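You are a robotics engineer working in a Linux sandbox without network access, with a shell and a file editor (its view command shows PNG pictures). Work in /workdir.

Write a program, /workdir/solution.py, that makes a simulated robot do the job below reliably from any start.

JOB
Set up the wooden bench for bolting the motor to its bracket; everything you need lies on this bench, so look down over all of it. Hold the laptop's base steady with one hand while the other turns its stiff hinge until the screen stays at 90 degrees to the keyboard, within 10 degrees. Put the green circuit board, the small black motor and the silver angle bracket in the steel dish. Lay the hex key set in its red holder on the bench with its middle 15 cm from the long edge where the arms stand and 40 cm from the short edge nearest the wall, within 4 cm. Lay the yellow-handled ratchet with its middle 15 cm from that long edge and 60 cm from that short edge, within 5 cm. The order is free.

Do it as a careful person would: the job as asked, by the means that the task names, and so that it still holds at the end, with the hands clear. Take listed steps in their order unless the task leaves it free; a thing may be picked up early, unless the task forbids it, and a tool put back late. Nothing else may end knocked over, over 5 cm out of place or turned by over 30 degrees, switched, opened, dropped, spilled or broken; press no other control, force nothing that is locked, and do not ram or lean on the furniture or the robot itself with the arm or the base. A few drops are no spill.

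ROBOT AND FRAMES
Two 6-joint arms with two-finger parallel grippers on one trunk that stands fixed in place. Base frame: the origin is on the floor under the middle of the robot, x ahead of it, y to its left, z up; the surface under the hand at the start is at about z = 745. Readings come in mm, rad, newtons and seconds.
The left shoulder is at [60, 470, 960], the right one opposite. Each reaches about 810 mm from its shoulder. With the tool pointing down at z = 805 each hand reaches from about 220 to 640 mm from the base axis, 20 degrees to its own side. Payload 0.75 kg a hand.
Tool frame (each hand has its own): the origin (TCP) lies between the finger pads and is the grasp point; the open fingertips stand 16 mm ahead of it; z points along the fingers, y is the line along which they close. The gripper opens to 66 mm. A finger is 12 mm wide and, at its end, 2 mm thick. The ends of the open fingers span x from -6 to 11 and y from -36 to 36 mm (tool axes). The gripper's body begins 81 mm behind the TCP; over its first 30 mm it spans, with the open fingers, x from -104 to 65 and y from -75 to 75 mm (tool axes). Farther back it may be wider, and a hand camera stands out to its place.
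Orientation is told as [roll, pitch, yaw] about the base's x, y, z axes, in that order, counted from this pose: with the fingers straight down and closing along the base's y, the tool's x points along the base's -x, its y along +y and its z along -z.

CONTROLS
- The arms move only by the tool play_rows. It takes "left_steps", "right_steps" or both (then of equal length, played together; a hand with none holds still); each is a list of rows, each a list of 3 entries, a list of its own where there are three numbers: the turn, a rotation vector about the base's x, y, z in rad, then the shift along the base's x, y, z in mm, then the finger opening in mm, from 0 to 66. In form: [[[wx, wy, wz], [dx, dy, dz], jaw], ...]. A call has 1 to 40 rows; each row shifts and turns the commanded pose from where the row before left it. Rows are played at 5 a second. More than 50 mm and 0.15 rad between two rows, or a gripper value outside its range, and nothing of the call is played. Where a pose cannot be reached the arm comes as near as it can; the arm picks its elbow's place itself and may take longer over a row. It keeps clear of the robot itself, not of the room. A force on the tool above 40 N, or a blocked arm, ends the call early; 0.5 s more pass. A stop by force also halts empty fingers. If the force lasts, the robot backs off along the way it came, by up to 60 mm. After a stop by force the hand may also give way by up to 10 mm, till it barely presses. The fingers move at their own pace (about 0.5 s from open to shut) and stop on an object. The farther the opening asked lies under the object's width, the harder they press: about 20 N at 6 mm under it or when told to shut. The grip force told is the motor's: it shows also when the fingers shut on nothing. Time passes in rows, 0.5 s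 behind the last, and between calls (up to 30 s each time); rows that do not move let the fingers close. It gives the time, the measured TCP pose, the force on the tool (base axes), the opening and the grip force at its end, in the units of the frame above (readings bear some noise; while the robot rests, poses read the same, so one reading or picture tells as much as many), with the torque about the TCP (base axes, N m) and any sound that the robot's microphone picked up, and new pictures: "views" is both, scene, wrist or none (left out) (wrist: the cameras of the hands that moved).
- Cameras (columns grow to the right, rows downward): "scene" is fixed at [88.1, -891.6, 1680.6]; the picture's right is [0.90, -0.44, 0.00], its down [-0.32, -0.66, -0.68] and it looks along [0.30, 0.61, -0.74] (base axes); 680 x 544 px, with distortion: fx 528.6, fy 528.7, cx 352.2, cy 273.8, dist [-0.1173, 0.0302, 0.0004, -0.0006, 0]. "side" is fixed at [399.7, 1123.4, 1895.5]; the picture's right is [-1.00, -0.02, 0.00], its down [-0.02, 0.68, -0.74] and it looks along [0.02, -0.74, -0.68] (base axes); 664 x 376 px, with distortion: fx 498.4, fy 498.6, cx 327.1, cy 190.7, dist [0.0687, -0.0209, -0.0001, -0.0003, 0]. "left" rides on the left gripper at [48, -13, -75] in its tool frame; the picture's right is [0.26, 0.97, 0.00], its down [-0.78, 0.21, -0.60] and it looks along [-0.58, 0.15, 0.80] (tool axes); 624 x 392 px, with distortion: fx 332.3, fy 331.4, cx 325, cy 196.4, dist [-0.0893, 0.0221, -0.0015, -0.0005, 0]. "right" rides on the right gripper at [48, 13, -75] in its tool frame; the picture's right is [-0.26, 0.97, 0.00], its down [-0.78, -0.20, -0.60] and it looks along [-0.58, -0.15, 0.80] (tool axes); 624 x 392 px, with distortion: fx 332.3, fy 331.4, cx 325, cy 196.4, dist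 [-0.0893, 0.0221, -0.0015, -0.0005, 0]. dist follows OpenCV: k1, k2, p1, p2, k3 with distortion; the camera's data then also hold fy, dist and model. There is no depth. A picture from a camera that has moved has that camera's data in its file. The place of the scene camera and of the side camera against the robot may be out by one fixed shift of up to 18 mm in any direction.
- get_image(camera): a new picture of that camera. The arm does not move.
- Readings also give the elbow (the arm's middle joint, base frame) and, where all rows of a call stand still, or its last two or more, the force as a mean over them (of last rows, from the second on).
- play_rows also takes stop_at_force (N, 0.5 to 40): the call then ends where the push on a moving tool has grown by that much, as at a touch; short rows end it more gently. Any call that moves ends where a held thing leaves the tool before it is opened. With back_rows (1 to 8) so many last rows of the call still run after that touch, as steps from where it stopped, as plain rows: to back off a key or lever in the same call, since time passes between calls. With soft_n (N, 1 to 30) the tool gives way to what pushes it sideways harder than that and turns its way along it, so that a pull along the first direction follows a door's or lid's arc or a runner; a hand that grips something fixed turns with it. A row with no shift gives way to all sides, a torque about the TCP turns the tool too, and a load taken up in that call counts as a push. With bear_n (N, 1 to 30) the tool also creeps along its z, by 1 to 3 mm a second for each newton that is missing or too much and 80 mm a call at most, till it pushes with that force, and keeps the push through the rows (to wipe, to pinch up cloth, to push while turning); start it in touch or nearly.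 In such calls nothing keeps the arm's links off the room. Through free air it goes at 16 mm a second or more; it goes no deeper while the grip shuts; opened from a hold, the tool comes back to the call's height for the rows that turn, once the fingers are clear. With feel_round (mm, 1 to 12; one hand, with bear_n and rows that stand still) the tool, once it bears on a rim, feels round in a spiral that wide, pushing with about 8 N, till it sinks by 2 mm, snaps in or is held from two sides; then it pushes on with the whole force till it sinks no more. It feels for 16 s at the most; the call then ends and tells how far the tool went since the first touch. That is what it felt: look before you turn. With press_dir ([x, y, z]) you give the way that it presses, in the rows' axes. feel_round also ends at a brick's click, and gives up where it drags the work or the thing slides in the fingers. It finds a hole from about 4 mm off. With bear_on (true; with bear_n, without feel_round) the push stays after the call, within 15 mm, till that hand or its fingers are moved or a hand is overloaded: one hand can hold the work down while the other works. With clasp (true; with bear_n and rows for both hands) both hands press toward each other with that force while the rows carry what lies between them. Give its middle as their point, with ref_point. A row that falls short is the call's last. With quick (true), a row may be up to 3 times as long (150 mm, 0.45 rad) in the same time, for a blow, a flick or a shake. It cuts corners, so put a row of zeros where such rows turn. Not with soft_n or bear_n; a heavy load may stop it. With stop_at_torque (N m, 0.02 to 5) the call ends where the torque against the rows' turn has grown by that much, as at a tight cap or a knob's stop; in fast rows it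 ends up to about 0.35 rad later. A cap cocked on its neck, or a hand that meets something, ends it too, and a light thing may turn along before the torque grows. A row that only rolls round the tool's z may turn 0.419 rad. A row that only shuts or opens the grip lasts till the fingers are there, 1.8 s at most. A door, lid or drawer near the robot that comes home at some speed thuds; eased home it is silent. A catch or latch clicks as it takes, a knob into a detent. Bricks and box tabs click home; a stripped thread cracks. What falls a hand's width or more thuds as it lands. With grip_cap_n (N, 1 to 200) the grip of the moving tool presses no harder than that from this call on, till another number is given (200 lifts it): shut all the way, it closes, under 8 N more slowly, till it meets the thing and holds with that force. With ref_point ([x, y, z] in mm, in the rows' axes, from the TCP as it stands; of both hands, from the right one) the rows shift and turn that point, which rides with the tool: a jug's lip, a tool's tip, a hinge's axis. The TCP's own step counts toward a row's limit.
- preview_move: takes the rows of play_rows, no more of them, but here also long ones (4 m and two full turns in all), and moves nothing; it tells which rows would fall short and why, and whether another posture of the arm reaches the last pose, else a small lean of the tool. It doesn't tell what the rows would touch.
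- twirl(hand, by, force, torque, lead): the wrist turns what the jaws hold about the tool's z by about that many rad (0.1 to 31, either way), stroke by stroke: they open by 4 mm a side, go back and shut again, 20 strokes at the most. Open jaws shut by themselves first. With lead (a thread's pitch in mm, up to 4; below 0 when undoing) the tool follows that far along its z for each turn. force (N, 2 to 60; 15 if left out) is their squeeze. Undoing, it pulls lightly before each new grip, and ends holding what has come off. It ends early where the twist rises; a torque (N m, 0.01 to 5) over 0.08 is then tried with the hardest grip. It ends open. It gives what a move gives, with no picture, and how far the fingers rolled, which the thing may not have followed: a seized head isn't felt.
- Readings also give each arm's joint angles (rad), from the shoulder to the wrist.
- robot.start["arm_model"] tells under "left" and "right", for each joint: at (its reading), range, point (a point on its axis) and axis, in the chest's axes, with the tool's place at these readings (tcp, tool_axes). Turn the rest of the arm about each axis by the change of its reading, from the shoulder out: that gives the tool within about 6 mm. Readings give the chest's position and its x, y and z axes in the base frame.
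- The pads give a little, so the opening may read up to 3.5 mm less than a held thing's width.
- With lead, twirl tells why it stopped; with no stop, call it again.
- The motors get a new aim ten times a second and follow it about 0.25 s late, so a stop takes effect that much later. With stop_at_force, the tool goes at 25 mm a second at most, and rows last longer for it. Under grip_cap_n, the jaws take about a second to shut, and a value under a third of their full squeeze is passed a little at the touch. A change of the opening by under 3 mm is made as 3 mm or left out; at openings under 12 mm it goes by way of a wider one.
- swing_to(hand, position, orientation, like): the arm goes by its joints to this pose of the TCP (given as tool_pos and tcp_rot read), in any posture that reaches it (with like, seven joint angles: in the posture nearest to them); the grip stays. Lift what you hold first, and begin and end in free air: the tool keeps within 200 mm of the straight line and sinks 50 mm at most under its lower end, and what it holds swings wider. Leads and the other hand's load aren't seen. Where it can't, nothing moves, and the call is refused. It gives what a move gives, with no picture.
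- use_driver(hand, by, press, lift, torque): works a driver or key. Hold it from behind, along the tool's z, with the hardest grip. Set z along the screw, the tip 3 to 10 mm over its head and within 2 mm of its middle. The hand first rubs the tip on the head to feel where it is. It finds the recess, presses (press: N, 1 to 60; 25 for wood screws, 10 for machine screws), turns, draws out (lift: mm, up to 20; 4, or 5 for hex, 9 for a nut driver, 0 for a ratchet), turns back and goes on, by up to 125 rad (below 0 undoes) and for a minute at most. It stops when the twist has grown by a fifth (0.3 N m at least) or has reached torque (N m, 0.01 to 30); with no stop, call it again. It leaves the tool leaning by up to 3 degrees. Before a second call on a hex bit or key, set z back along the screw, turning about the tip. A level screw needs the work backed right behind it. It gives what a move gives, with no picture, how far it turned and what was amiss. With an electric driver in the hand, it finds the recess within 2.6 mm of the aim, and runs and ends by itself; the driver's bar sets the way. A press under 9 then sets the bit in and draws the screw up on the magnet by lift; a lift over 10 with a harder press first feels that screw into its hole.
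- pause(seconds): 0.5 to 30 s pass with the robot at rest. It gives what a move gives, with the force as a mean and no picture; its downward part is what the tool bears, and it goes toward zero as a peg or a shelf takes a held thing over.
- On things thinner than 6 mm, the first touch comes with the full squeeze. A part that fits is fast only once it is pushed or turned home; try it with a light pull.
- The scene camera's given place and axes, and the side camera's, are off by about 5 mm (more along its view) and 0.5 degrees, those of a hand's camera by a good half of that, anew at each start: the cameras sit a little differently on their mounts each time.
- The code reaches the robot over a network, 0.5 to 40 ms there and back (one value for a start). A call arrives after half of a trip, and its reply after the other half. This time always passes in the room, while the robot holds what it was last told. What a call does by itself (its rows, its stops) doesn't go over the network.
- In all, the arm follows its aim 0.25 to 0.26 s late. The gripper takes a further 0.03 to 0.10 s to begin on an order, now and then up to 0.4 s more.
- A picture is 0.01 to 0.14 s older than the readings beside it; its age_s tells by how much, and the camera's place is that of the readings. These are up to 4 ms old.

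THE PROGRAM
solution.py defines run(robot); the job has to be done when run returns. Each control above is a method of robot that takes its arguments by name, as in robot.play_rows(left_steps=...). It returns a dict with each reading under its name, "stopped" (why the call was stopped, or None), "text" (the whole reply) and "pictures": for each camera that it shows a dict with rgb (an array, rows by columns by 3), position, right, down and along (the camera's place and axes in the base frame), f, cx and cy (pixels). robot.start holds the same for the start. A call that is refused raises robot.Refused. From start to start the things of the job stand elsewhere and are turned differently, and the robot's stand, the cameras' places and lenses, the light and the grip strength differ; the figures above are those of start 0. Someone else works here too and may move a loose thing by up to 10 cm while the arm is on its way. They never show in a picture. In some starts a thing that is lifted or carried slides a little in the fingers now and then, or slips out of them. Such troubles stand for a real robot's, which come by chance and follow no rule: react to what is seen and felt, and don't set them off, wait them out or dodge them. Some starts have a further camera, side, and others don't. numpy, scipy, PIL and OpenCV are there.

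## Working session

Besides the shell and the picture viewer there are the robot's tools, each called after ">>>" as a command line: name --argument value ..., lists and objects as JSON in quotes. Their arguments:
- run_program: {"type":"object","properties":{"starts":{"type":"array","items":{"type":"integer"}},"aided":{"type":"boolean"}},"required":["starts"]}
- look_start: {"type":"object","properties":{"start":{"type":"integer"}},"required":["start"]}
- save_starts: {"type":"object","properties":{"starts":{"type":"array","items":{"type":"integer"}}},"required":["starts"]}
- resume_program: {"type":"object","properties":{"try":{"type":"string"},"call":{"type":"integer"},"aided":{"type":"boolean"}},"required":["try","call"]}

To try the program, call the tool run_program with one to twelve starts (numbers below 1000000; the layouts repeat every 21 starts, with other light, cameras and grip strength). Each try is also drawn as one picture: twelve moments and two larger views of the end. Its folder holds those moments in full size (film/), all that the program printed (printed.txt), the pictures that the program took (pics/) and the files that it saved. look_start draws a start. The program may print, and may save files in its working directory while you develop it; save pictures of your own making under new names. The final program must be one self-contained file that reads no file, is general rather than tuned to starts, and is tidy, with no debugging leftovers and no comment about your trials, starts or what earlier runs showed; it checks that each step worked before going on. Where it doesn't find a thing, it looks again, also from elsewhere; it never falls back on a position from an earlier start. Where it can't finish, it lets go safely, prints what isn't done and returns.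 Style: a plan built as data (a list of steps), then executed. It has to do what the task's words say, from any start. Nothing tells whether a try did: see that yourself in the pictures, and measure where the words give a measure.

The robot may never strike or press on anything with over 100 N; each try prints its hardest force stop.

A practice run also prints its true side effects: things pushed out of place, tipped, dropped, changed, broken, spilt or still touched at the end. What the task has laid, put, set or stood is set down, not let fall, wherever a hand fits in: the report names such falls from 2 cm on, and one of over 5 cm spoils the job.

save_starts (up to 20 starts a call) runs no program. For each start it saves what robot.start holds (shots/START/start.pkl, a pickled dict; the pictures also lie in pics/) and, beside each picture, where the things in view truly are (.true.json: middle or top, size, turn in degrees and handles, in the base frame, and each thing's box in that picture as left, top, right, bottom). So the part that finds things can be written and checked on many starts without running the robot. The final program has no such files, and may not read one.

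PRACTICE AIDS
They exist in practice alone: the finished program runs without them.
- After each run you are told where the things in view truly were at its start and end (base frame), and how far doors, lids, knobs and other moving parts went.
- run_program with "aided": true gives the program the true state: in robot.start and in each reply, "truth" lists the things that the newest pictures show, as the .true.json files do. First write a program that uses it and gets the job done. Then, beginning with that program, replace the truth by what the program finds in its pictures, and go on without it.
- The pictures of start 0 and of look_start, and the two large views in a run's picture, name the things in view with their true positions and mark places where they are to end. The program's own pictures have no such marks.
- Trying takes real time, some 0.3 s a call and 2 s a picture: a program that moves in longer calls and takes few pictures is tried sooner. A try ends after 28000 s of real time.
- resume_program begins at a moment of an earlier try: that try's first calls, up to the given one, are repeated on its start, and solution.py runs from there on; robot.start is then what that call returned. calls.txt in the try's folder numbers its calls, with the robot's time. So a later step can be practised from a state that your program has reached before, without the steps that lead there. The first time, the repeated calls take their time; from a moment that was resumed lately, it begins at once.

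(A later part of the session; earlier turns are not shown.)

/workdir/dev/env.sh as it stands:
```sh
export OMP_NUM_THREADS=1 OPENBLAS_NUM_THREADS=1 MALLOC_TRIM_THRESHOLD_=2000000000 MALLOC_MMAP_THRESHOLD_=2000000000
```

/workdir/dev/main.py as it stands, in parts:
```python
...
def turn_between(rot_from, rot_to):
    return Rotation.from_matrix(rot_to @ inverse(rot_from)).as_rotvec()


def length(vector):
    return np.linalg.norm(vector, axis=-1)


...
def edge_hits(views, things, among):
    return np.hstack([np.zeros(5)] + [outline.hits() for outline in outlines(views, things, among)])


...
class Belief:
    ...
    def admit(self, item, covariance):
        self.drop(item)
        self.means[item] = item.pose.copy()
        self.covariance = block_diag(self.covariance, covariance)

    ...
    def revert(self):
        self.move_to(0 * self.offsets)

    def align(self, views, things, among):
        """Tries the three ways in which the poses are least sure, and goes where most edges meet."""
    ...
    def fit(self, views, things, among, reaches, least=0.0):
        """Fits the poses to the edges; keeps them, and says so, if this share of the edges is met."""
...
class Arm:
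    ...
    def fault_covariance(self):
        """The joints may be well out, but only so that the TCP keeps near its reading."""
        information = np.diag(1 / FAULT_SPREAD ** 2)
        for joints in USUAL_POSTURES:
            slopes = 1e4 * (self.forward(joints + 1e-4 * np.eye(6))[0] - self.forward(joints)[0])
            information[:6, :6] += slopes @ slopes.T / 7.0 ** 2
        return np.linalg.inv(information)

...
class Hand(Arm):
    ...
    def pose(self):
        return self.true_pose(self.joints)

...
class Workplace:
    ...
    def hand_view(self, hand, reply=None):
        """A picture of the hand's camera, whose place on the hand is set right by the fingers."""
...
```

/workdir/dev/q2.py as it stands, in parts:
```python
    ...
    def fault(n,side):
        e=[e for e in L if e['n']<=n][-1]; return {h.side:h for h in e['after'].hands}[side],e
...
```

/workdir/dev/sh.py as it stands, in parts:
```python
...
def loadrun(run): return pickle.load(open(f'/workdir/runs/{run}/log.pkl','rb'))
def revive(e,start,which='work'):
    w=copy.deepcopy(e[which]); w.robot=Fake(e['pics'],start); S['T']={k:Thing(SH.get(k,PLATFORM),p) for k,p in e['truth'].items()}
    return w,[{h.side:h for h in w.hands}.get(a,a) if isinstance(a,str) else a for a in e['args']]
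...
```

```bash
cd /workdir && grep -n "calibrate\|!!\|furniture\|loose" runs/033_start321/log.txt | cut -c1-220 | head -70; cat runs/0[23]*/log.txt | grep calibrate | awk '{print $5}' | sort | uniq -c | awk '{printf "%s:%s ", $2,$1}'
```

```text
2:[4 9s] furniture 1 ben:4,-1,0° lap:1,-0,1°,lid134/130
3:[6 26s]   calibrate l 0.69 J[-0.9 -0.2  0.1  2.2 -0.   1.1] B[-3.  0.  1.] [ 3.5 -1.2 -2.2] ben:0,-2,0° lap:-1,-1,1°,lid134/130
4:[9 34s]   calibrate r 0.30 J[-0.5  0.4 -0.9  1.1  2.1  2.2] B[-7.  1.  2.] [ 5.8  0.6 -3.3] ben:0,-2,0° lap:-1,-1,1°,lid134/130
5:[9 34s] loose 3 dis:-1,-1,0° hex key set:none boa:-1,-1,0° ratchet:none mot:-1,2,24°!! angle bracket:none
6:[12 52s]   calibrate l 0.73 J[-1.  -0.2  0.2  2.2 -0.   1.1] B[-3. -0.  0.] [ 3.5 -1.2 -2.2] ben:-0,-1,0° lap:-2,-0,1°,lid134/130
7:[15 63s]   calibrate r FAILED J[-0.5  0.4 -0.9  1.2  2.1  2.2] B[-7.  2.  2.] [ 5.8  0.6 -3.3] ben:-0,-1,0° lap:-2,-0,1°,lid134/130
8:[17 70s]   calibrate r FAILED J[-0.5  0.4 -0.9  1.2  2.1  2.2] B[-7.  2.  2.] [ 5.8  0.6 -3.3] ben:-0,-1,0° lap:-2,-0,1°,lid134/130
9:[19 75s]   calibrate r 0.38 J[-1.9 -1.2 -0.6  0.3  2.3  1.2] B[0. 8. 6.] [ 5.8  0.6 -3.3] ben:-0,-2,0° lap:-2,-0,1°,lid134/130
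10:[19 75s] loose 5 hex key set:none ratchet:none bra:-2,-1,-2°
11:[22 92s]   calibrate l 0.65 J[-0.8 -0.3  0.2  2.2  0.1  1.2] B[-3. -0.  0.] [ 3.5 -1.2 -2.2] ben:-0,-2,0° lap:-1,-0,1°,lid134/130
12:[25 104s]   calibrate r FAILED J[-1.9 -1.3 -0.6  0.3  2.3  1.2] B[1. 7. 6.] [ 5.8  0.6 -3.3] ben:-0,-2,0° lap:-1,-0,1°,lid134/130
13:[27 109s]   calibrate r FAILED J[-1.9 -1.3 -0.6  0.3  2.3  1.2] B[1. 7. 6.] [ 5.8  0.6 -3.3] ben:-0,-2,0° lap:-1,-0,1°,lid134/130
14:[29 114s]   calibrate r 0.54 J[-1.2 -0.8 -1.1 -0.5  2.1  1.9] B[-5.  8.  6.] [ 5.8  0.6 -3.3] ben:-0,-3,0° lap:-2,-0,1°,lid134/130
15:[29 114s] loose 7 key:-3,-1,2° rat:207,-276,119°!!
19:[33 137s]   calibrate r FAILED J[-1.2 -0.8 -1.2 -0.5  2.1  1.9] B[-5.  8.  6.] [ 5.8  0.6 -3.3] ben:-0,-3,0° lap:-2,-0,1°,lid126/126
20:[36 153s] !! turn the laptop's screen to 90 degrees: the hand has not come to rest on the laptop's base
23:[39 156s]   calibrate r 0.35 J[-0.9 -0.8 -1.  -0.7  2.2  2.1] B[-4. 10.  5.] [ 5.8  0.6 -3.3] ben:-0,-3,0° lap:-2,-1,1°,lid126/126
24:[42 170s] !! turn the laptop's screen to 90 degrees: the hand has not come to rest on the laptop's base
27:[45 173s]   calibrate r 0.32 J[-0.8 -0.8 -1.  -0.8  2.1  2. ] B[-4. 10.  4.] [ 5.8  0.6 -3.3] ben:-0,-3,0° lap:-2,-1,1°,lid126/127
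28:[48 188s] !! turn the laptop's screen to 90 degrees: the hand has not come to rest on the laptop's base
31:[51 190s]   calibrate r FAILED J[-0.8 -0.8 -1.  -0.8  2.1  2. ] B[-4. 10.  4.] [ 5.8  0.6 -3.3] ben:-0,-3,0° lap:-2,-1,1°,lid126/127
32:[54 205s] !! turn the laptop's screen to 90 degrees: the hand has not come to rest on the laptop's base
35:[57 208s]   calibrate r 0.36 J[-0.8 -0.8 -1.1 -0.9  2.1  2. ] B[-4. 10.  4.] [ 5.8  0.6 -3.3] ben:-0,-3,0° lap:-2,-1,1°,lid126/127
36:[60 222s] !! turn the laptop's screen to 90 degrees: the hand has not come to rest on the laptop's base
39:[63 224s]   calibrate r 0.36 J[-0.9 -0.9 -1.2 -0.7  2.2  2. ] B[-4.  9.  4.] [ 5.8  0.6 -3.3] ben:-0,-3,0° lap:-3,-1,1°,lid126/127
40:[66 240s] !! turn the laptop's screen to 90 degrees: the hand has not come to rest on the laptop's base
43:[69 242s]   calibrate r 0.38 J[-0.8 -0.7 -1.1 -1.   2.1  2. ] B[-4. 10.  3.] [ 5.8  0.6 -3.3] ben:-0,-3,0° lap:-3,-1,1°,lid126/127
44:[72 257s] !! turn the laptop's screen to 90 degrees: the hand has not come to rest on the laptop's base
48:[78 264s]   calibrate r FAILED J[-0.8 -0.7 -1.1 -1.   2.1  2. ] B[-4. 10.  3.] [ 5.8  0.6 -3.3] ben:-0,-3,0° lap:-3,-1,1°,lid126/127
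49:[81 276s] !! turn the laptop's screen to 90 degrees: the hand has not come to rest on the laptop's base
53:[87 284s]   calibrate r FAILED J[-0.8 -0.7 -1.1 -1.   2.1  2. ] B[-4. 10.  3.] [ 5.8  0.6 -3.3] ben:-0,-3,0° lap:-3,-1,0°,lid126/128
54:[90 296s] !! turn the laptop's screen to 90 degrees: the hand has not come to rest on the laptop's base
58:[96 303s]   calibrate r 0.30 J[-0.8 -0.7 -1.2 -1.   2.1  2. ] B[-4. 10.  3.] [ 5.8  0.6 -3.3] ben:-0,-3,0° lap:-3,-1,0°,lid127/128
59:[101 320s]   calibrate l 0.51 J[-1.  -0.5 -0.2  2.   0.5  0.9] B[-3. -2. -1.] [ 3.5 -1.2 -2.2] ben:0,-3,0° lap:-2,-1,0°,lid127/128
68:[125 393s]   calibrate l 0.75 J[-0.8  0.5 -1.3  2.2  1.   1.2] B[-3.  1. -2.] [ 3.5 -1.2 -2.2] ben:-0,-2,0° lap:-1,-0,0°,lid93/92
69:[128 400s]   calibrate r 0.32 J[-0.2 -0.3 -1.4 -0.9  1.3  2.7] B[4. 7. 0.] [ 5.8  0.6 -3.3] ben:-0,-1,0° lap:-1,0,0°,lid93/92
70:[128 400s] loose 3 circuit board:none rat:-2,-1,-0°
71:[131 410s]   calibrate l 0.74 J[-0.9  0.6 -1.3  2.3  1.1  1.2] B[-3.  1. -2.] [ 3.5 -1.2 -2.2] ben:-0,-2,0° lap:-1,-0,0°,lid93/92
72:[134 419s]   calibrate r FAILED J[-0.2 -0.3 -1.4 -0.9  1.3  2.7] B[4. 6. 0.] [ 5.8  0.6 -3.3] ben:-0,-2,0° lap:-1,-0,0°,lid93/92
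73:[136 425s]   calibrate r 0.57 J[-0.1  0.1 -1.4 -1.1  1.7  2.7] B[6. 5. 2.] [ 5.8  0.6 -3.3] ben:-0,-1,0° lap:-1,-0,0°,lid93/92
74:[136 425s] loose 5 boa:-2,0,0°
75:[136 425s] !! put the circuit board in the dish: what the left hand held has slipped
82:[156 470s] !! put the circuit board in the dish: no clear way for the left hand
92:[177 509s] !! put the motor in the dish: the motor lies otherwise than planned
0.30:5 0.31:2 0.32:11 0.33:4 0.34:5 0.35:3 0.36:8 0.37:6 0.38:6 0.39:7 0.40:6 0.41:5 0.42:1 0.43:2 0.44:4 0.45:4 0.46:9 0.47:5 0.48:11 0.49:12 0.50:6 0.51:8 0.52:8 0.53:13 0.54:14 0.55:7 0.56:17 0.57:19 0.58:11 0.59:17 0.60:26 0.61:23 0.62:19 0.63:26 0.64:27 0.65:36 0.66:36 0.67:28 0.68:25 0.69:22 0.70:8 0.71:31 0.72:23 0.73:12 0.74:19 0.75:10 0.76:9 0.77:7 0.78:7 0.79:8 0.80:11 0.81:5 0.82:2 0.83:5 0.84:1 0.88:1 0.90:1 FAILED:62 
```

```bash
cd /workdir && cat src/d_arm.py
```

```text
# ------------------------------------------------------------------ the arms

UPPER_ARM, FOREARM, WRIST_TO_TCP, FINGERTIP = 305.9, 300.0, 199.8, 16.0
UPPER_ARM_BEND = 0.1974
STRETCH = 596.0                 # farthest that the wrist is sent from the shoulder
JOINT_LOW = np.array([-2.0, -1.7, 0.1, -2.6, 0.22, -2.95])    # the wrist stays bent one way
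JOINT_HIGH = np.array([2.0, 1.19, 3.0, 2.6, 2.14, 2.95])
JOINT_SWEEP = np.array([500.0, 500.0, 400.0, 150.0, 200.0, 90.0])     # mm of travel per rad
JOINT_PLAY = np.array([3, 16, 10, 3, 6, 3]) / 1000     # a moving joint trails its aim by this
PARKED = np.array([1.62, -0.55, 2.05, 0.0, 1.64, 0.0])     # over the platform, out of the cameras' way
USUAL_POSTURES = np.array([[0, 0, 1.5, 0, 1.7, 0], [0.9, 0.5, 1.1, 0, 1.5, 0]])
FAULT_SPREAD = np.array([0.04, 0.04, 0.04, 0.09, 0.05, 0.05, 7, 7, 4])
FAULT_DRIFT = np.repeat([0.0025, 1.0], [6, 3])             # from one picture to the next
OPEN, SHUT, EMPTY = 66.0, 0.0, 0.6      # fingers that shut on nothing read less than EMPTY
NO_LOAD = np.zeros((0, 4))

# One finger as balls (x, outward, z, radius), from its sections (z, x from, x to, thickness).
FINGER = np.array([(x, thick / 2, z, thick / 2)
                   for z, x0, x1, thick in ((14, -3, 9, 4), (7, -6, 10, 6), (0, -10, 12, 8),
                                            (-10, -14, 14, 12), (-20, -18, 17, 16),
                                            (-33, -24, 22, 21), (-47, -30, 26, 25),
                                            (-62, -24, 24, 25))
                   for x in np.linspace(x0 + thick / 2, x1 - thick / 2, 3)]
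                  + [(x, 28, -66, 15) for x in (-8, 0, 8)])
FINGER_BALLS = 2 * len(FINGER)
# Rail, housing, wrist and camera mounts as balls (x, y, z, radius), with a safety margin.
PALM = np.array([(0, y, -84, 26) for y in np.linspace(-58, 58, 6)]
                + [(0, 0, -110, 36), (0, 0, -140, 38), (0, 0, -170, 40), (0, 0, -200, 44),
                   (-80, -14, -108, 33), (-80, 14, -108, 33), (-45, 0, -118, 22),
                   (54, -12, -83, 22), (54, 12, -83, 22), (30, 0, -86, 16)], float)


def cheapest_path(cost, is_clear):
    """The nodes that lead from node 0 to node 1 by clear links; None if no such path is found."""
    is_clear = cache(is_clear)
    for _ in range(6 * len(cost)):
        total, before = dijkstra(cost, indices=0, return_predecessors=True)
        if np.isinf(total[1]):
            break
        path = [1]
        while path[0] != 0:
            path.insert(0, before[path[0]])
        blocked = next((link for link in zip(path, path[1:]) if not is_clear(*link)), None)
        if not blocked:
            return path
        cost[blocked] = cost[blocked[::-1]] = 0
    return None


class Arm:
    """Kinematics of one arm. Joint angles are as read; poses are true ones, if not said otherwise."""

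    def __init__(self, side):
        self.side = side
        self.sign = 1 if side == "right" else -1
        self.shoulder = np.array([60.0, -470.0 * self.sign, 960.0])
        self.fault = Error(9)           # of the six joint readings, and of the shoulder's place
        self.load = NO_LOAD             # balls of the held thing, in tool axes
        self.failures = []              # tool poses at which taking a thing has not worked

    def fault_covariance(self):
        """The joints may be well out, but only so that the TCP keeps near its reading."""
        information = np.diag(1 / FAULT_SPREAD ** 2)
        for joints in USUAL_POSTURES:
            slopes = 1e4 * (self.forward(joints + 1e-4 * np.eye(6))[0] - self.forward(joints)[0])
            information[:6, :6] += slopes @ slopes.T / 7.0 ** 2
        return np.linalg.inv(information)

    def forward(self, joints):
        """Pose of the tool and place of the elbow, as they would be read at these joint angles."""
        waist, lift, bend, roll, pitch, spin = np.moveaxis(joints, -1, 0)
        base = about(2, self.sign * waist)
        elbow = self.shoulder + UPPER_ARM * (base @ about(1, lift + UPPER_ARM_BEND))[..., 2]
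        forearm = base @ about(1, lift + bend)
        rot = forearm @ about(2, self.sign * roll) @ about(1, pitch) @ about(2, self.sign * spin)
        return elbow + FOREARM * forearm[..., 2] + WRIST_TO_TCP * rot[..., 2], rot, elbow

    def true_pose(self, joints):
        pos, rot, _ = self.forward(joints + self.fault.pose[:6])
        return pos + self.fault.pose[6:], rot

    def solve(self, pos, rot):
        """Joint angles for poses, and the room left to the limits in mm (below 0: too far)."""
        wrist = pos - WRIST_TO_TCP * rot[..., 2] - self.shoulder - self.fault.pose[6:]
        out, high, far = length(wrist[..., :2]), wrist[..., 2], length(wrist)
        cosine = (UPPER_ARM ** 2 + far ** 2 - FOREARM ** 2) / (2 * UPPER_ARM * far)
        upper = np.arctan2(out, high) - np.arccos(cosine.clip(-1, 1))
        fore = np.arctan2(out - UPPER_ARM * np.sin(upper), high - UPPER_ARM * np.cos(upper))
        rest = inverse(about(2, heading(wrist)) @ about(1, fore)) @ rot
        joints = np.stack([self.sign * heading(wrist), upper - UPPER_ARM_BEND,
                           fore - upper + UPPER_ARM_BEND, self.sign * heading(rest[..., 2]),
                           np.arccos(rest[..., 2, 2].clip(-1, 1)),
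                           self.sign * np.arctan2(rest[..., 2, 1], -rest[..., 2, 0])], -1) - self.fault.pose[:6]
        slack = np.minimum(joints - JOINT_LOW, JOINT_HIGH - joints).min(-1)
        return joints, np.minimum(150 * slack, STRETCH - far)

    def tool_balls(self, jaw):
        fingers = [(FINGER + [0, jaw / 2, 0, 0]) * [1, side, 1, 1] for side in (1, -1)]
        return np.vstack(fingers + [self.load, PALM])

    def balls(self, joints, jaw):
        """Middles and radii of balls that cover fingers, load, hand and arm, in that order."""
        pos, rot = self.true_pose(joints)
        elbow = self.forward(joints)[2]
        tool = self.tool_balls(jaw)
        wrist = pos - WRIST_TO_TCP * rot[..., 2]
        links = ([wrist + (elbow - wrist) * t for t in np.linspace(0.12, 1, 8)]
                 + [elbow + (self.shoulder - elbow) * t for t in (0.2, 0.4, 0.6)])
        middles = np.concatenate([pos[..., None, :] + tool[:, :3] @ inverse(rot),
                                  np.stack(links, -2)], -2)
        return middles, np.r_[tool[:, 3], 42, 42, 40, 36, 36, 40, 48, 52, 60, 52, 46]

    def gaps(self, joints, jaw, solids):
        middles, radii = self.balls(joints, jaw)
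        return distance(middles, solids) - radii

    def clearance(self, joints, jaw, solids):
        return self.gaps(joints, jaw, solids).min(-1)

    def as_solids(self, joints, jaw):
        middles, radii = self.balls(joints, jaw)
        keep = np.r_[np.arange(1, FINGER_BALLS, 3), np.arange(FINGER_BALLS, len(radii))]
        return [Solid(middles[i], np.eye(3), np.zeros(3), radii[i] + 12) for i in keep]

    def exposure(self, joints, solids):
        """How much worse it is to carry a thing here than low over the bare bench."""
        pos = self.forward(joints)[0]
        covered = distance(pos * [1, 1, 0] + (BENCH_Z + 30) * UP, solids, 28) < 28
        return (pos[..., 2] - BENCH_Z - 70).clip(0) / 50 + 2 * covered

    def route(self, start, goal, jaw, solids, margin=22.0):
        """Corner points of a short path through joint space that keeps clear of the solids."""
        def room(joints):
            """Clearance beyond the margin, which shrinks toward ends that lie in tight places."""
            away = np.abs(joints[:, None] - ends) @ JOINT_SWEEP
            wanted = np.minimum(margin, (at_ends - 1.5 + 0.08 * away).min(1))
            return self.clearance(joints, jaw, solids) - wanted

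        def is_clear(a, b):
            return room(np.linspace(a, b, 2 + int(np.abs(b - a) @ JOINT_SWEEP / 18))).min() > 0

        ends = np.array([start, goal])
        at_ends = self.clearance(ends, jaw, solids)
        if at_ends[1] < -8:
            raise Trouble(f"something is where the {self.side} hand is to go")
        if not len(self.load) and is_clear(start, goal):
            return list(ends)
        rng = np.random.default_rng(0)
        for count, stray in ((140, 90), (260, 200)):
            pos, rot = self.true_pose(start + (goal - start) * rng.uniform(-0.2, 1.2, (count, 1)).clip(0, 1))
            pos += stray * rng.uniform(0.2, 1, (count, 1)) * rng.normal([0, 0, 0.8], [1, 1, 0.7], (count, 3))
            nodes = self.solve(pos, rot)[0].clip(JOINT_LOW, JOINT_HIGH)
            nodes = np.vstack([ends, nodes[room(nodes) > 0]])
            cost = length((nodes[:, None] - nodes) * JOINT_SWEEP)
            if len(self.load):
                cost *= 1 + self.exposure(np.linspace(nodes[:, None], nodes, 9)[1::2], solids).mean(0)
            path = cheapest_path(cost + 60, lambda a, b: is_clear(nodes[a], nodes[b]))
            if path:
                return list(nodes[path])
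        raise Trouble(f"no clear way for the {self.side} hand")


class Hand(Arm):
    """An arm of the robot itself: moves it and keeps its newest readings."""

    def __init__(self, robot, side, readings):
        super().__init__(side)
        self.robot = robot
        self.readings = readings        # shared by both hands
        self.mount = Error(6)           # of its camera
        self.mount_merit = -0.01 * length(MOUNT_SHIFTS / [2.5, 2.5, 3.5]) ** 2
        self.jaw = OPEN
        self.held = 0.0                 # the opening at which the load was gripped
        self.lag = np.zeros(6)          # how far each joint's aim lies from its reading

    def reading(self, name):
        return np.array(self.readings[f"{self.side}_{name}"], float)

    @property
    def joints(self):
        return np.delete(self.reading("joint angles"), 2)

    @property
    def read_pose(self):
        rot = Rotation.from_euler("xyz", self.reading("tcp_rot")).as_matrix() @ TOOL_DOWN
        return self.reading("tool_pos"), rot

    @property
    def pose(self):
        return self.true_pose(self.joints)

    @property
    def width(self):
        return float(self.reading("grip_width"))

    def play(self, rows, **options):
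        """Plays rows of (turn, shift); returns why they were stopped, or None."""
        rows = [[np.asarray(w, float).tolist(), np.asarray(d, float).tolist(), float(self.jaw)]
                for w, d in rows]
        for first in range(0, len(rows), 40):
            try:
                reply = self.robot.play_rows(**{f"{self.side}_steps": rows[first:first + 40]},
                                             **options)
            except self.robot.Refused as refusal:
                raise Trouble(f"the {self.side} hand's move was refused: {refusal}")
            self.readings.update(reply)
            if reply["stopped"]:
                return reply["stopped"]
        return None

    def rest(self, rows=1, **options):
        return self.play([(np.zeros(3), np.zeros(3))] * rows, **options)

    def grip(self, jaw):
        self.jaw = jaw
        self.rest(3)

    def trace(self, corners, pace, pressing=False, **options):
        """Moves through these joint angles, `pace` mm a row, aiming ahead of each joint's play."""
        path = [self.joints]
        for corner in corners:
            count = 2 + int(np.abs(corner - path[-1]) @ JOINT_SWEEP / 6)
            path.extend(np.linspace(path[-1], corner, count)[1:])
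        lags = [self.lag]
        for step in np.diff(path, axis=0):
            most = np.maximum(JOINT_PLAY, lags[-1] * np.sign(step))
            ahead = np.minimum(lags[-1] * np.sign(step) + 10 * np.abs(step), most)
            lags.append(np.where(step == 0, lags[-1], ahead * np.sign(step)))
        aims = np.add(path, lags)
        pos, rot, _ = self.forward(aims)
        rows = np.r_[0, np.cumsum(np.maximum(length(np.diff(pos, axis=0)) / pace,
                                             length(turn_between(rot[:-1], rot[1:])) / 0.13) + 1e-6)]
        marks = np.linspace(0, rows[-1], int(rows[-1]) + 2)
        marks = np.r_[0, marks[1] / 3, marks[1:-1], marks[-1] - marks[1] / 3, marks[-1], marks[-1]]
        pos, rot, _ = self.forward(np.transpose([np.interp(marks, rows, aim) for aim in aims.T]))
        stopped = self.play(zip(turn_between(rot[:-1], rot[1:]), np.diff(pos, axis=0)), **options)
        self.lag = aims[-1] - self.joints if pressing else lags[-1].clip(-JOINT_PLAY, JOINT_PLAY)
        self.lag *= not stopped
        if len(self.load) and self.width < 0.4 * self.held:
            raise Slipped(f"what the {self.side} hand held has slipped")
        if stopped:
            raise Stopped(f"the {self.side} hand was stopped: {stopped}")

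    def line(self, pos, rot=None, pace=14.0, **options):
        """Moves straight to a true pose."""
        here, axes = self.pose
        twist = np.zeros(3) if rot is None else turn_between(axes, rot)
        share = np.linspace(0, 1, 2 + int(length(pos - here) / 15 + length(twist) / 0.1))[1:, None]
        joints, slack = self.solve(here + share * (pos - here), turn(share * twist) @ axes)
        if slack[-1] < -15:
            raise Trouble(f"the {self.side} hand does not reach {np.round(pos)}")
        self.trace(joints, pace, **options)

    def settle(self, pos, rot, within=2.0, moves=4):
        """Takes up what the soft joints leave of a move."""
        for _ in range(moves):
            if length(self.pose[0] - pos) < within:
                return
            with suppress(Stopped):     # at full stretch the joints' friction can pass for a touch
                self.line(pos, rot)

    def approach(self, pos, rot, offsets, pace=10.0):
        """Closes in by stages, each of which takes up the last one's miss without turning back."""
        for offset in offsets:
            self.line(pos + offset, rot, pace)

    def lower(self, pos, rot):
        """Lowers the load to this pose, and a little on unless something bears it."""
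        try:
            for depth in (3, 9):
                self.line(pos - depth * UP, rot, 7, pressing=True)
                if self.pose[0][2] > pos[2] - depth + 3:
                    return
        except Stopped:
            if self.pose[0][2] > pos[2] + 12:
                raise

    def push(self, pos, rot, way, far):
        """Pushes so far beyond this place, by short stages that keep the soft arm on its line."""
        stops = 0
        for _ in range(int(far / 5) + 10):
            off = self.pose[0] - pos
            rides_up = off[2] > 13
            if off @ way > far - 3 or rides_up or stops > 3:
                return
            rise = np.clip(off[2] + 1, 0, 4)        # a push that bears down makes things stick
            try:
                self.line(pos + min(off @ way + 15, far + 5) * way + rise * UP, rot, 5, pressing=True)
            except Stopped:
                stops += 1

    def let_go(self):
        """Lowers whatever still hangs in the fingers till something bears it, and opens them."""
        for _ in range(6 if len(self.load) and self.width > EMPTY else 0):
            high = self.pose[0][2]
            self.rest(15, bear_n=4, press_dir=[0, 0, -1])
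            if high - self.pose[0][2] < 20:
                break
        self.load = NO_LOAD
        self.grip(min(OPEN, self.width + 12))

    def travel(self, joints, solids):
        """Goes to these joint angles by a clear way; with a load, or after a stop, more slowly."""
        def attempt(pace):
            self.trace(self.route(self.joints, joints, max(self.jaw, self.width), solids)[1:], pace)

        try:
            attempt(26.0 if len(self.load) else 42.0)
        except Stopped:
            attempt(14.0)

    def go(self, pos, rot, solids):
        joints, slack = self.solve(pos, rot)
        if slack < -6:
            raise Trouble(f"the {self.side} hand does not reach {np.round(pos)}")
        self.travel(joints, solids)
```

```bash
cd /workdir/dev && . ./env.sh && cat > q3.py <<'E'
from sh import *
import glob
np.set_printoptions(suppress=True,precision=1,linewidth=200)
def trial(w,h,view,fresh):
    b=copy.copy(w.belief); b.means=dict(b.means); b.covariance=b.covariance.copy()
    known=w.known()
    if fresh:
        h.fault.pose=0*h.fault.pose; b.admit(h.fault,h.fault_covariance())
    b.align([view],known,known); b.fit([view],known,known,(12,9,7,5,4,3))
    hits=edge_hits([view],known,known); f=h.fault.pose.copy(); p=h.pose
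    w.belief.revert()
    return hits.mean(),len(hits),f,p
for run in sys.argv[1:]:
    L,C,st=loadrun(run)
    for e in L:
        if e['call']!='calibrate': continue
        w,(h,)=revive(e,st); view=w.hand_view(h)
        a=trial(w,h,view,0); b=trial(w,h,view,1)
        print(run,e['n'],h.side[0],f'n {a[1]} inc {a[0]:.2f} fresh {b[0]:.2f} dp {length(a[3][0]-b[3][0]):.0f} drot {np.degrees(length(turn_between(a[3][1],b[3][1]))):.1f}',np.degrees(b[2][:6]),b[2][6:],flush=True)
E
python q3.py 033_start321; python sh.py 033_start321 9 9b 19 29 33 39
```

```text
033_start321 6 l n 528 inc 0.69 fresh 0.69 dp 0 drot 0.0 [-0.9 -0.2  0.1  2.2 -0.   1.1] [-2.6  0.1  0.6]
033_start321 9 r n 487 inc 0.30 fresh 0.30 dp 1 drot 0.0 [-0.5  0.4 -1.   1.1  2.1  2.2] [-7.1  2.   2.3]
033_start321 12 l n 694 inc 0.73 fresh 0.72 dp 2 drot 0.2 [-1.  -0.1 -0.   2.3  0.2  1.1] [-1.5  0.2  0.3]
033_start321 15 r n 598 inc 0.24 fresh 0.24 dp 10 drot 4.9 [ 1.2 -0.7  0.4 -2.  -0.6  0.9] [-2.6  8.4  1.5]
033_start321 17 r n 558 inc 0.30 fresh 0.59 dp 10 drot 3.8 [ 1.1  0.1 -0.3 -2.8  0.4  3.8] [-2.6  1.4  0.9]
033_start321 19 r n 789 inc 0.38 fresh 0.51 dp 16 drot 3.2 [ 1.   0.1 -0.3 -2.8  0.3  3.3] [0.5 0.7 0.8]
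033_start321 22 l n 658 inc 0.65 fresh 0.64 dp 1 drot 0.1 [-0.9 -0.3  0.2  2.2 -0.   1.1] [-4.2  0.   0.5]
033_start321 25 r n 512 inc 0.20 fresh 0.31 dp 32 drot 3.3 [ 1.6  0.1  0.2 -2.8 -0.1  4.2] [-0.1  9.6 -1.7]
033_start321 27 r n 774 inc 0.29 fresh 0.57 dp 10 drot 3.4 [ 1.5  0.6 -1.  -3.6  1.   3.7] [-2.9  3.2  1.7]
033_start321 29 r n 530 inc 0.54 fresh 0.66 dp 19 drot 2.3 [ 0.9  0.4 -0.5 -2.7  0.5  3.9] [0.3 3.9 0.4]
033_start321 33 r n 191 inc 0.30 fresh 0.69 dp 23 drot 2.9 [ 0.8 -0.1  0.3 -2.3  0.   1.7] [-1.  -1.8  0.8]
033_start321 39 r n 167 inc 0.35 fresh 0.67 dp 21 drot 2.6 [ 0.7 -0.1  0.4 -2.  -0.3  1.3] [-0.7 -1.1 -0. ]
033_start321 45 r n 167 inc 0.32 fresh 0.69 dp 19 drot 2.5 [ 0.8 -0.2  0.4 -2.4 -0.1  1.8] [-0.8 -2.   0.7]
033_start321 51 r n 170 inc 0.28 fresh 0.70 dp 24 drot 2.7 [ 0.7  0.   0.3 -2.2 -0.   1.6] [-1.1 -1.7  0.1]
033_start321 57 r n 179 inc 0.36 fresh 0.67 dp 21 drot 2.4 [ 0.8 -0.1  0.4 -2.4 -0.1  1.8] [-0.9 -1.7  0.4]
033_start321 63 r n 165 inc 0.36 fresh 0.67 dp 24 drot 2.5 [ 0.7  0.   0.3 -1.9 -0.2  1.2] [-1.  -0.8 -0.3]
033_start321 69 r n 159 inc 0.38 fresh 0.73 dp 19 drot 2.4 [ 0.8 -0.1  0.4 -2.5 -0.2  1.8] [-1.1 -2.2  0.4]
033_start321 78 r n 179 inc 0.25 fresh 0.65 dp 19 drot 2.0 [ 0.7 -0.2  0.5 -2.3 -0.3  1.9] [-1.8 -1.6  0.4]
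033_start321 87 r n 179 inc 0.26 fresh 0.67 dp 20 drot 2.1 [ 0.7 -0.2  0.5 -2.3 -0.3  1.9] [-2.1 -1.7  0.4]
033_start321 96 r n 186 inc 0.30 fresh 0.71 dp 18 drot 2.1 [ 0.8 -0.3  0.6 -2.4 -0.3  1.9] [-1.9 -1.8  0.7]
033_start321 101 l n 61 inc 0.51 fresh 0.51 dp 16 drot 4.8 [ 0.1  0.1  0.4  0.5 -0.  -1.3] [-7.5  2.7 -1. ]
033_start321 125 l n 668 inc 0.75 fresh 0.77 dp 3 drot 0.4 [-1.1  0.1  0.1  2.6  0.2  1.1] [-1.3  0.4 -0.5]
033_start321 128 r n 478 inc 0.32 fresh 0.35 dp 13 drot 1.1 [-0.  -0.6  0.9 -0.2 -1.4  3. ] [-0.3  1.  -1. ]
033_start321 131 l n 693 inc 0.74 fresh 0.71 dp 4 drot 0.5 [-1.   0.5 -0.4  2.6  0.7  1.1] [ 1.1 -1.9 -0.4]
033_start321 134 r n 770 inc 0.29 fresh 0.61 dp 10 drot 2.1 [ 1.5 -0.4  0.2 -2.9 -0.5  3.9] [0.5 8.  1. ]
033_start321 136 r n 603 inc 0.57 fresh 0.61 dp 12 drot 2.0 [ 1.1  0.5 -0.5 -3.1  0.5  3.5] [ 0.5  4.2 -0.2]
```

View /workdir/dev/m.png

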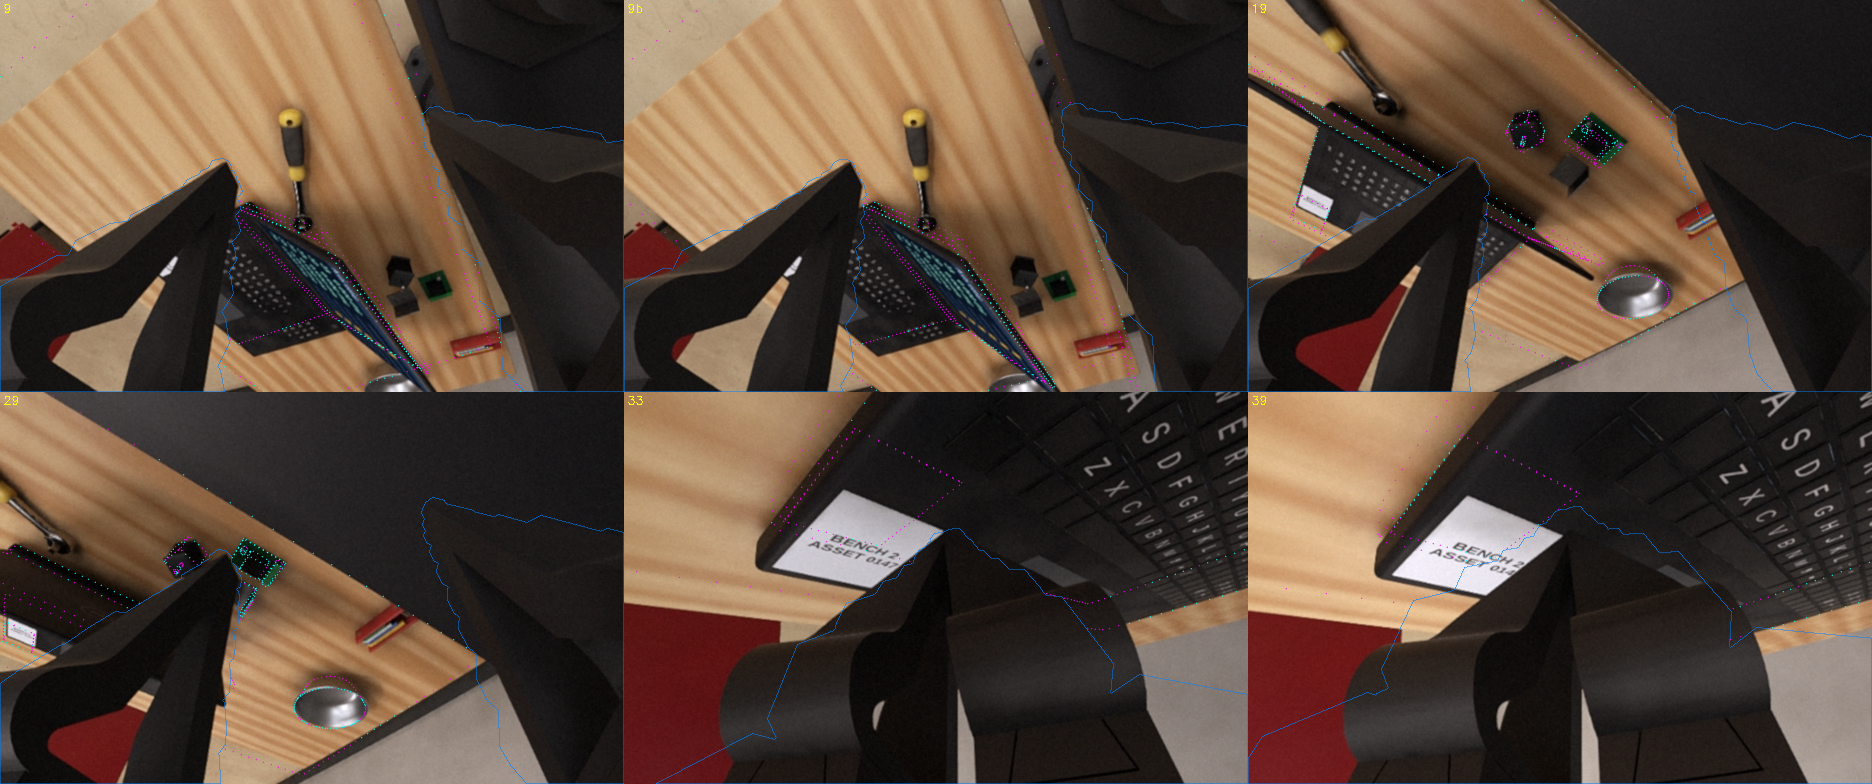

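```bash
cd /workdir/dev && . ./env.sh && R=$(cd ../runs; ls -d 02[3-9]_*/log.pkl 033_*/log.pkl | cut -d/ -f1) && echo $R | wc -w && (echo $R | tr ' ' '\n' | awk 'NR%2==0' | xargs python q3.py > q3a.txt 2>&1 &  echo $R | tr ' ' '\n' | awk 'NR%2==1' | xargs python q3.py > q3b.txt 2>&1; wait); cat q3a.txt q3b.txt | wc -l;  cat q3a.txt q3b.txt | awk '$7<0.47 || $9>$7+0.08' | grep -v start321 | cut -c1-150
```

```text
54
508
025_start232 5 l n 311 inc 0.76 fresh 0.91 dp 2 drot 0.2 [-0.6  0.6 -0.5  1.3  1.7 -1.1] [-1.6  2.7 -0.3]
025_start232 16 l n 19 inc 0.11 fresh 0.26 dp 1 drot 1.1 [-1.1  0.3 -0.5  2.2  1.1 -3. ] [-0.1  0.4  0.6]
025_start236 17 r n 190 inc 0.14 fresh 0.11 dp 22 drot 5.1 [ 0.3  1.1 -0.8  0.   1.1  0.2] [-0.5  4.8 -2.9]
025_start240 17 r n 20 inc 0.23 fresh 0.30 dp 5 drot 1.3 [ 0.4  0.1 -0.1 -0.8  0.2  0.4] [-0.2 -0.1 -0. ]
025_start248 5 l n 405 inc 0.44 fresh 0.44 dp 1 drot 0.0 [-0.4  0.5 -0.5  0.7  1.1  0.8] [1.1 0.1 0. ]
025_start248 109 l n 158 inc 0.40 fresh 0.50 dp 7 drot 1.6 [ 0.   0.3 -0.2 -0.6  0.2  1.8] [ 2.2  0.8 -1. ]
025_start248 210 r n 219 inc 0.30 fresh 0.26 dp 33 drot 12.9 [-2.5  0.5  0.3  4.4 -0.7  1.3] [ 0.9 -5.3 -3.1]
026_start264 14 l n 158 inc 0.38 fresh 0.47 dp 20 drot 4.8 [-0.7 -1.   0.6  1.2 -1.2  1.1] [1.3 1.6 1.9]
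026_start264 19 r n 29 inc 0.24 fresh 0.56 dp 5 drot 4.6 [-0.8  0.6 -1.   2.5  1.9 -1.7] [-1.3  2.5  0.4]
026_start268 20 l n 113 inc 0.33 fresh 0.42 dp 9 drot 3.2 [-1.  -1.1  0.8  1.8 -0.7 -0.6] [-2.9  7.1  2.8]
026_start268 153 l n 326 inc 0.57 fresh 0.65 dp 5 drot 0.6 [ 1.1  0.9 -0.7 -2.8  1.8  2.7] [ 1.5 -1.6 -0.7]
026_start268 195 r n 382 inc 0.53 fresh 0.63 dp 4 drot 0.5 [ 3.1 -0.  -0.3 -7.2 -0.6  0.4] [1.2 4.6 1.2]
026_start270 9 r n 599 inc 0.45 fresh 0.55 dp 4 drot 0.2 [-2.1  0.2 -0.4  4.9  0.5 -0.8] [ 0.1 -1.1  1. ]
026_start274 9 r n 341 inc 0.24 fresh 0.45 dp 21 drot 7.8 [ 2.5  0.4 -0.9 -6.6  0.7  1.9] [ 0.9 -5.2  1.9]
026_start274 20 l n 22 inc 0.27 fresh 0.29 dp 3 drot 2.3 [-0.6  0.3 -0.5  1.2  0.9 -2.4] [ 0.2 -0.3  0.6]
027_start278 21 r n 129 inc 0.15 fresh 0.10 dp 68 drot 15.0 [-2.9  0.6 -1.   7.   1.7 -0.3] [-2.7  1.3 -0.4]
027_start282 21 r n 13 inc 0.00 fresh 0.00 dp 8 drot 1.3 [0. 0. 0. 0. 0. 0.] [0. 0. 0.]
027_start290 67 l n 61 inc 0.38 fresh 0.41 dp 4 drot 1.3 [-0.3  0.2 -0.2  1.7  0.6 -0.2] [-0.  -3.3  0.3]
027_start290 107 l n 90 inc 0.41 fresh 0.32 dp 13 drot 1.4 [-0.4  0.7 -0.6  1.9  0.8  0.6] [-3.4 -6.  -1.5]
027_start290 206 r n 214 inc 0.32 fresh 0.31 dp 5 drot 0.1 [ 0.7  0.4 -0.6 -3.1  1.  -2.7] [ 1.5 -5.8 -0.3]
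027_start332 127 l n 86 inc 0.39 fresh 0.62 dp 6 drot 1.3 [-0.   0.6 -0.7 -0.3  1.   1.1] [ 2.3 -1.2 -0.6]
027_start332 230 r n 259 inc 0.35 fresh 0.34 dp 5 drot 0.3 [ 1.2  0.2 -0.2 -3.   0.4 -2.8] [ 1.8 -1.1 -0.2]
028_start285 16 l n 100 inc 0.46 fresh 0.48 dp 12 drot 4.2 [-0.7 -1.   0.7  1.  -1.4  1.1] [1.2 3.3 1.3]
028_start285 21 r n 30 inc 0.43 fresh 0.70 dp 14 drot 3.0 [-0.6  0.2 -0.6  1.5  1.2 -2.2] [-2.4 -0.3  0.8]
028_start289 21 r n 11 inc 0.36 fresh 0.64 dp 10 drot 3.5 [ 2.1 -0.6  0.9 -5.  -2.  -1.8] [ 0.4  1.9 -0.8]
033_start315 12 r n 438 inc 0.42 fresh 0.36 dp 2 drot 1.8 [-1.2  0.2  0.1  2.8  0.2  2.2] [-2.5 -0.4 -0.7]
033_start317 9 r n 286 inc 0.34 fresh 0.35 dp 3 drot 0.7 [ 2.6  0.   0.5 -6.1  0.  -0.4] [ 1.1  0.9 -2.1]
033_start317 15 r n 363 inc 0.32 fresh 0.48 dp 17 drot 3.4 [ 3.6 -0.7  0.4 -8.1  0.3 -2.5] [-11.   -0.1   1.7]
033_start317 21 r n 151 inc 0.39 fresh 0.57 dp 4 drot 1.3 [ 3.2  0.5 -1.  -7.5  1.7 -1.4] [2.1 0.1 2.2]
033_start317 24 r n 226 inc 0.31 fresh 0.41 dp 2 drot 2.7 [ 3.  -0.4  1.1 -6.9 -1.9 -1.5] [-2.5  3.9 -1.3]
033_start319 12 l n 474 inc 0.50 fresh 0.77 dp 23 drot 2.6 [-0.3  1.2 -1.3  0.4  2.1 -1.3] [5.1 2.7 0.4]
033_start319 18 l n 607 inc 0.36 fresh 0.60 dp 21 drot 2.3 [-0.2  0.5 -0.7  0.1  1.4 -0.9] [-0.5  4.7  0.8]
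033_start319 25 l n 156 inc 0.17 fresh 0.31 dp 14 drot 4.0 [-1.1 -0.8  0.6  3.2 -1.3  1.4] [-1.9 -0.6  0.9]
033_start319 30 r n 17 inc 0.47 fresh 0.59 dp 4 drot 0.8 [-0.5 -0.3  0.5  1.5 -1.2 -1.3] [ 2.8  4.5 -0.8]
033_start319 41 l n 521 inc 0.46 fresh 0.74 dp 27 drot 2.4 [-0.3  0.8 -1.2  0.2  2.  -1.3] [3.2 5.3 1.9]
033_start319 105 l n 431 inc 0.49 fresh 0.64 dp 12 drot 1.1 [-0.5 -0.5  1.1  0.6 -0.5 -1.4] [ 1.8 12.9 -3.1]
033_start323 12 r n 194 inc 0.60 fresh 0.73 dp 4 drot 0.9 [ 0.  -0.4  0.7  0.2 -0.8  0.9] [-4.8  1.8  0.1]
033_start395 128 l n 197 inc 0.37 fresh 0.53 dp 10 drot 2.3 [-0.2  0.4 -0.3 -0.8 -0.   0.4] [ 7.4  2.9 -1.5]
025_start231 11 r n 238 inc 0.30 fresh 0.31 dp 9 drot 3.5 [-1.4  0.6 -0.5  3.5  1.   2.3] [-3.8  0.5 -1.5]
025_start233 11 r n 221 inc 0.59 fresh 0.76 dp 2 drot 0.8 [ 2.6  0.2  0.1 -6.3 -0.  -3.8] [-2.3 -1.  -0.9]
025_start237 8 r n 492 inc 0.41 fresh 0.41 dp 1 drot 0.2 [-0.5 -0.4  0.5  0.4 -0.3  4.1] [-5.  -1.2 -0.1]
025_start237 11 r n 131 inc 0.17 fresh 0.41 dp 13 drot 5.0 [ 0.4  0.2 -0.4  0.3  0.9  0.3] [-2.6  4.3  0.4]
025_start237 16 l n 199 inc 0.37 fresh 0.42 dp 8 drot 0.9 [-1.   0.4 -0.3  1.6  1.   1.3] [ 1.5  5.8 -1.5]
025_start239 11 r n 192 inc 0.49 fresh 0.73 dp 5 drot 0.3 [-0.2 -0.4  0.5  0.6 -0.3  0.6] [-6.3  0.3  0.4]
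025_start241 16 l n 19 inc 0.38 fresh 0.44 dp 5 drot 0.5 [ 0.3 -0.1  0.1 -0.6 -0.2  1.1] [ 1.  -0.5  0.2]
026_start263 13 r n 240 inc 0.39 fresh 0.66 dp 7 drot 0.6 [ 0.6 -0.4  0.7 -1.7 -1.2 -2.9] [-5.2 -0.4 -1. ]
026_start265 18 l n 40 inc 0.39 fresh 0.35 dp 6 drot 2.5 [-0.2 -0.1  0.1  0.4 -0.1 -0.7] [-1.7  0.6 -0.2]
026_start269 6 l n 385 inc 0.39 fresh 0.49 dp 7 drot 1.9 [-0.2  0.4 -0.3  0.4  1.1  0.6] [ 0.7  1.8 -0.2]
026_start269 9 r n 380 inc 0.45 fresh 0.45 dp 0 drot 0.0 [ 1.7  0.8 -0.7 -3.4  1.2 -1.4] [ 1.5  4.3 -0.6]
026_start269 12 l n 590 inc 0.46 fresh 0.37 dp 16 drot 2.4 [ 0.2 -0.3  0.5 -0.1 -0.2  0.9] [-1.2 -7.  -0.7]
026_start269 113 r n 179 inc 0.41 fresh 0.56 dp 5 drot 0.4 [ 1.2  0.3 -0.1 -3.7 -0.  -1.9] [-0.1 -0.2 -1.2]
026_start269 132 l n 63 inc 0.29 fresh 0.25 dp 8 drot 4.2 [ 0.6  0.3 -0.1 -1.6  0.6 -1.1] [-1.1  2.5 -0.6]
026_start271 13 r n 144 inc 0.34 fresh 0.70 dp 12 drot 0.6 [-0.4 -0.3  0.4  0.6 -0.1 -1.8] [-6.6 -4.4  0.6]
026_start271 18 l n 43 inc 0.62 fresh 0.72 dp 5 drot 4.5 [-0.9  0.8 -0.7  1.2  2.3 -5.3] [ 1.8  7.4 -0.2]
027_start275 20 l n 64 inc 0.61 fresh 0.73 dp 11 drot 3.1 [-1.2 -0.3  0.1  2.8  0.3  1.7] [-3.5  5.8  0.8]
027_start277 21 r n 40 inc 0.57 fresh 0.69 dp 9 drot 0.6 [-0.5 -0.5  0.6  1.  -1.5 -2.2] [ 0.6  1.1 -0.3]
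027_start279 15 r n 164 inc 0.46 fresh 0.69 dp 7 drot 1.7 [ 0.8 -0.3  0.7 -2.3 -0.4  1.9] [-4.3 -1.2  0.4]
027_start281 14 l n 827 inc 0.27 fresh 0.76 dp 4 drot 4.4 [-0.  -0.6  0.9  0.9 -1.5 -3.4] [-3.6 -3.  -1.5]
027_start281 16 l n 640 inc 0.37 fresh 0.71 dp 16 drot 4.5 [-0.6 -0.2 -0.1  1.6 -0.4 -3.8] [ 3.  -2.   1.7]
027_start281 23 r n 190 inc 0.50 fresh 0.66 dp 7 drot 0.1 [-0.5 -0.1  0.2  0.5  0.4  0.1] [-6.4 -4.1  0.6]
027_start281 28 l n 69 inc 0.37 fresh 0.40 dp 25 drot 5.3 [ 0.3 -0.3  0.6 -0.2 -0.6 -1. ] [-3.9 -0.6  0.3]
027_start281 107 l n 555 inc 0.44 fresh 0.53 dp 7 drot 1.8 [ 0.1 -0.7  0.5  0.6 -1.2 -3.3] [-3.6 -1.7  0.7]
027_start283 20 l n 24 inc 0.17 fresh 0.69 dp 7 drot 1.1 [ 0.3 -0.1  0.3 -0.5 -1.1  2.2] [ 5.1 -5.9 -0.4]
027_start311 53 l n 53 inc 0.30 fresh 0.32 dp 7 drot 2.0 [-0.4 -0.1  0.3  0.8 -0.8  0.3] [-1.1  1.3 -1. ]
027_start311 86 l n 36 inc 0.46 fresh 0.49 dp 7 drot 1.2 [-0.8  0.3 -0.3  1.9  0.7 -0.2] [1.9 0.5 0.2]
028_start284 15 r n 216 inc 0.24 fresh 0.46 dp 7 drot 1.6 [ 0.2  0.6 -0.8 -0.5  1.  -2.6] [-0.6 -0.8 -1.3]
028_start286 20 l n 37 inc 0.43 fresh 0.45 dp 4 drot 1.2 [-0.3  0.8 -1.5  1.1  2.3 -0.7] [ 0.7 -0.9  0.2]
028_start286 268 l n 445 inc 0.58 fresh 0.66 dp 5 drot 0.7 [ 0.   0.6 -0.6  0.1  1.6 -1.7] [-0.1  1.1  0.1]
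028_start288 15 r n 186 inc 0.36 fresh 0.31 dp 6 drot 3.0 [-0.9 -1.   0.9  1.5 -2.3 -1.3] [ 3.2 -1.8  0.3]
028_start288 20 l n 153 inc 0.45 fresh 0.55 dp 1 drot 0.6 [ 1.2  0.2 -0.3 -2.3  0.7 -2.3] [-4.8 -2.   0.6]
033_start316 9 r n 388 inc 0.22 fresh 0.22 dp 1 drot 0.0 [-0.4  0.4 -0.5  1.7  1.3 -6.4] [-1.5  0.2  0.6]
033_start316 19 l n 30 inc 0.34 fresh 0.41 dp 4 drot 1.4 [-0.7  0.2 -0.5  1.3  1.  -2.3] [-0.3 -0.   0.7]
033_start318 9 r n 299 inc 0.57 fresh 0.65 dp 9 drot 1.7 [ 1.1  0.7 -0.9 -2.3  1.7 -2.3] [1.8 0.4 0.8]
033_start320 18 r n 125 inc 0.10 fresh 0.14 dp 8 drot 1.2 [ 1.6 -0.7  0.8 -3.9 -1.1 -0.7] [-2.3 -1.5  0.8]
033_start322 12 r n 163 inc 0.46 fresh 0.61 dp 8 drot 1.1 [-1.1  0.1 -0.3  3.1  1.1  0.2] [-4.7 -0.1  1. ]
033_start322 17 l n 72 inc 0.66 fresh 0.80 dp 13 drot 2.0 [ 0.4 -0.   0.1 -0.9 -0.7 -0.7] [ 1.9 -4.9 -0.3]
033_start324 13 l n 13 inc 0.46 fresh 0.62 dp 13 drot 2.6 [-0.2 -0.   0.   0.4 -0.1  0.5] [-0.1 -0.4 -0.1]
```

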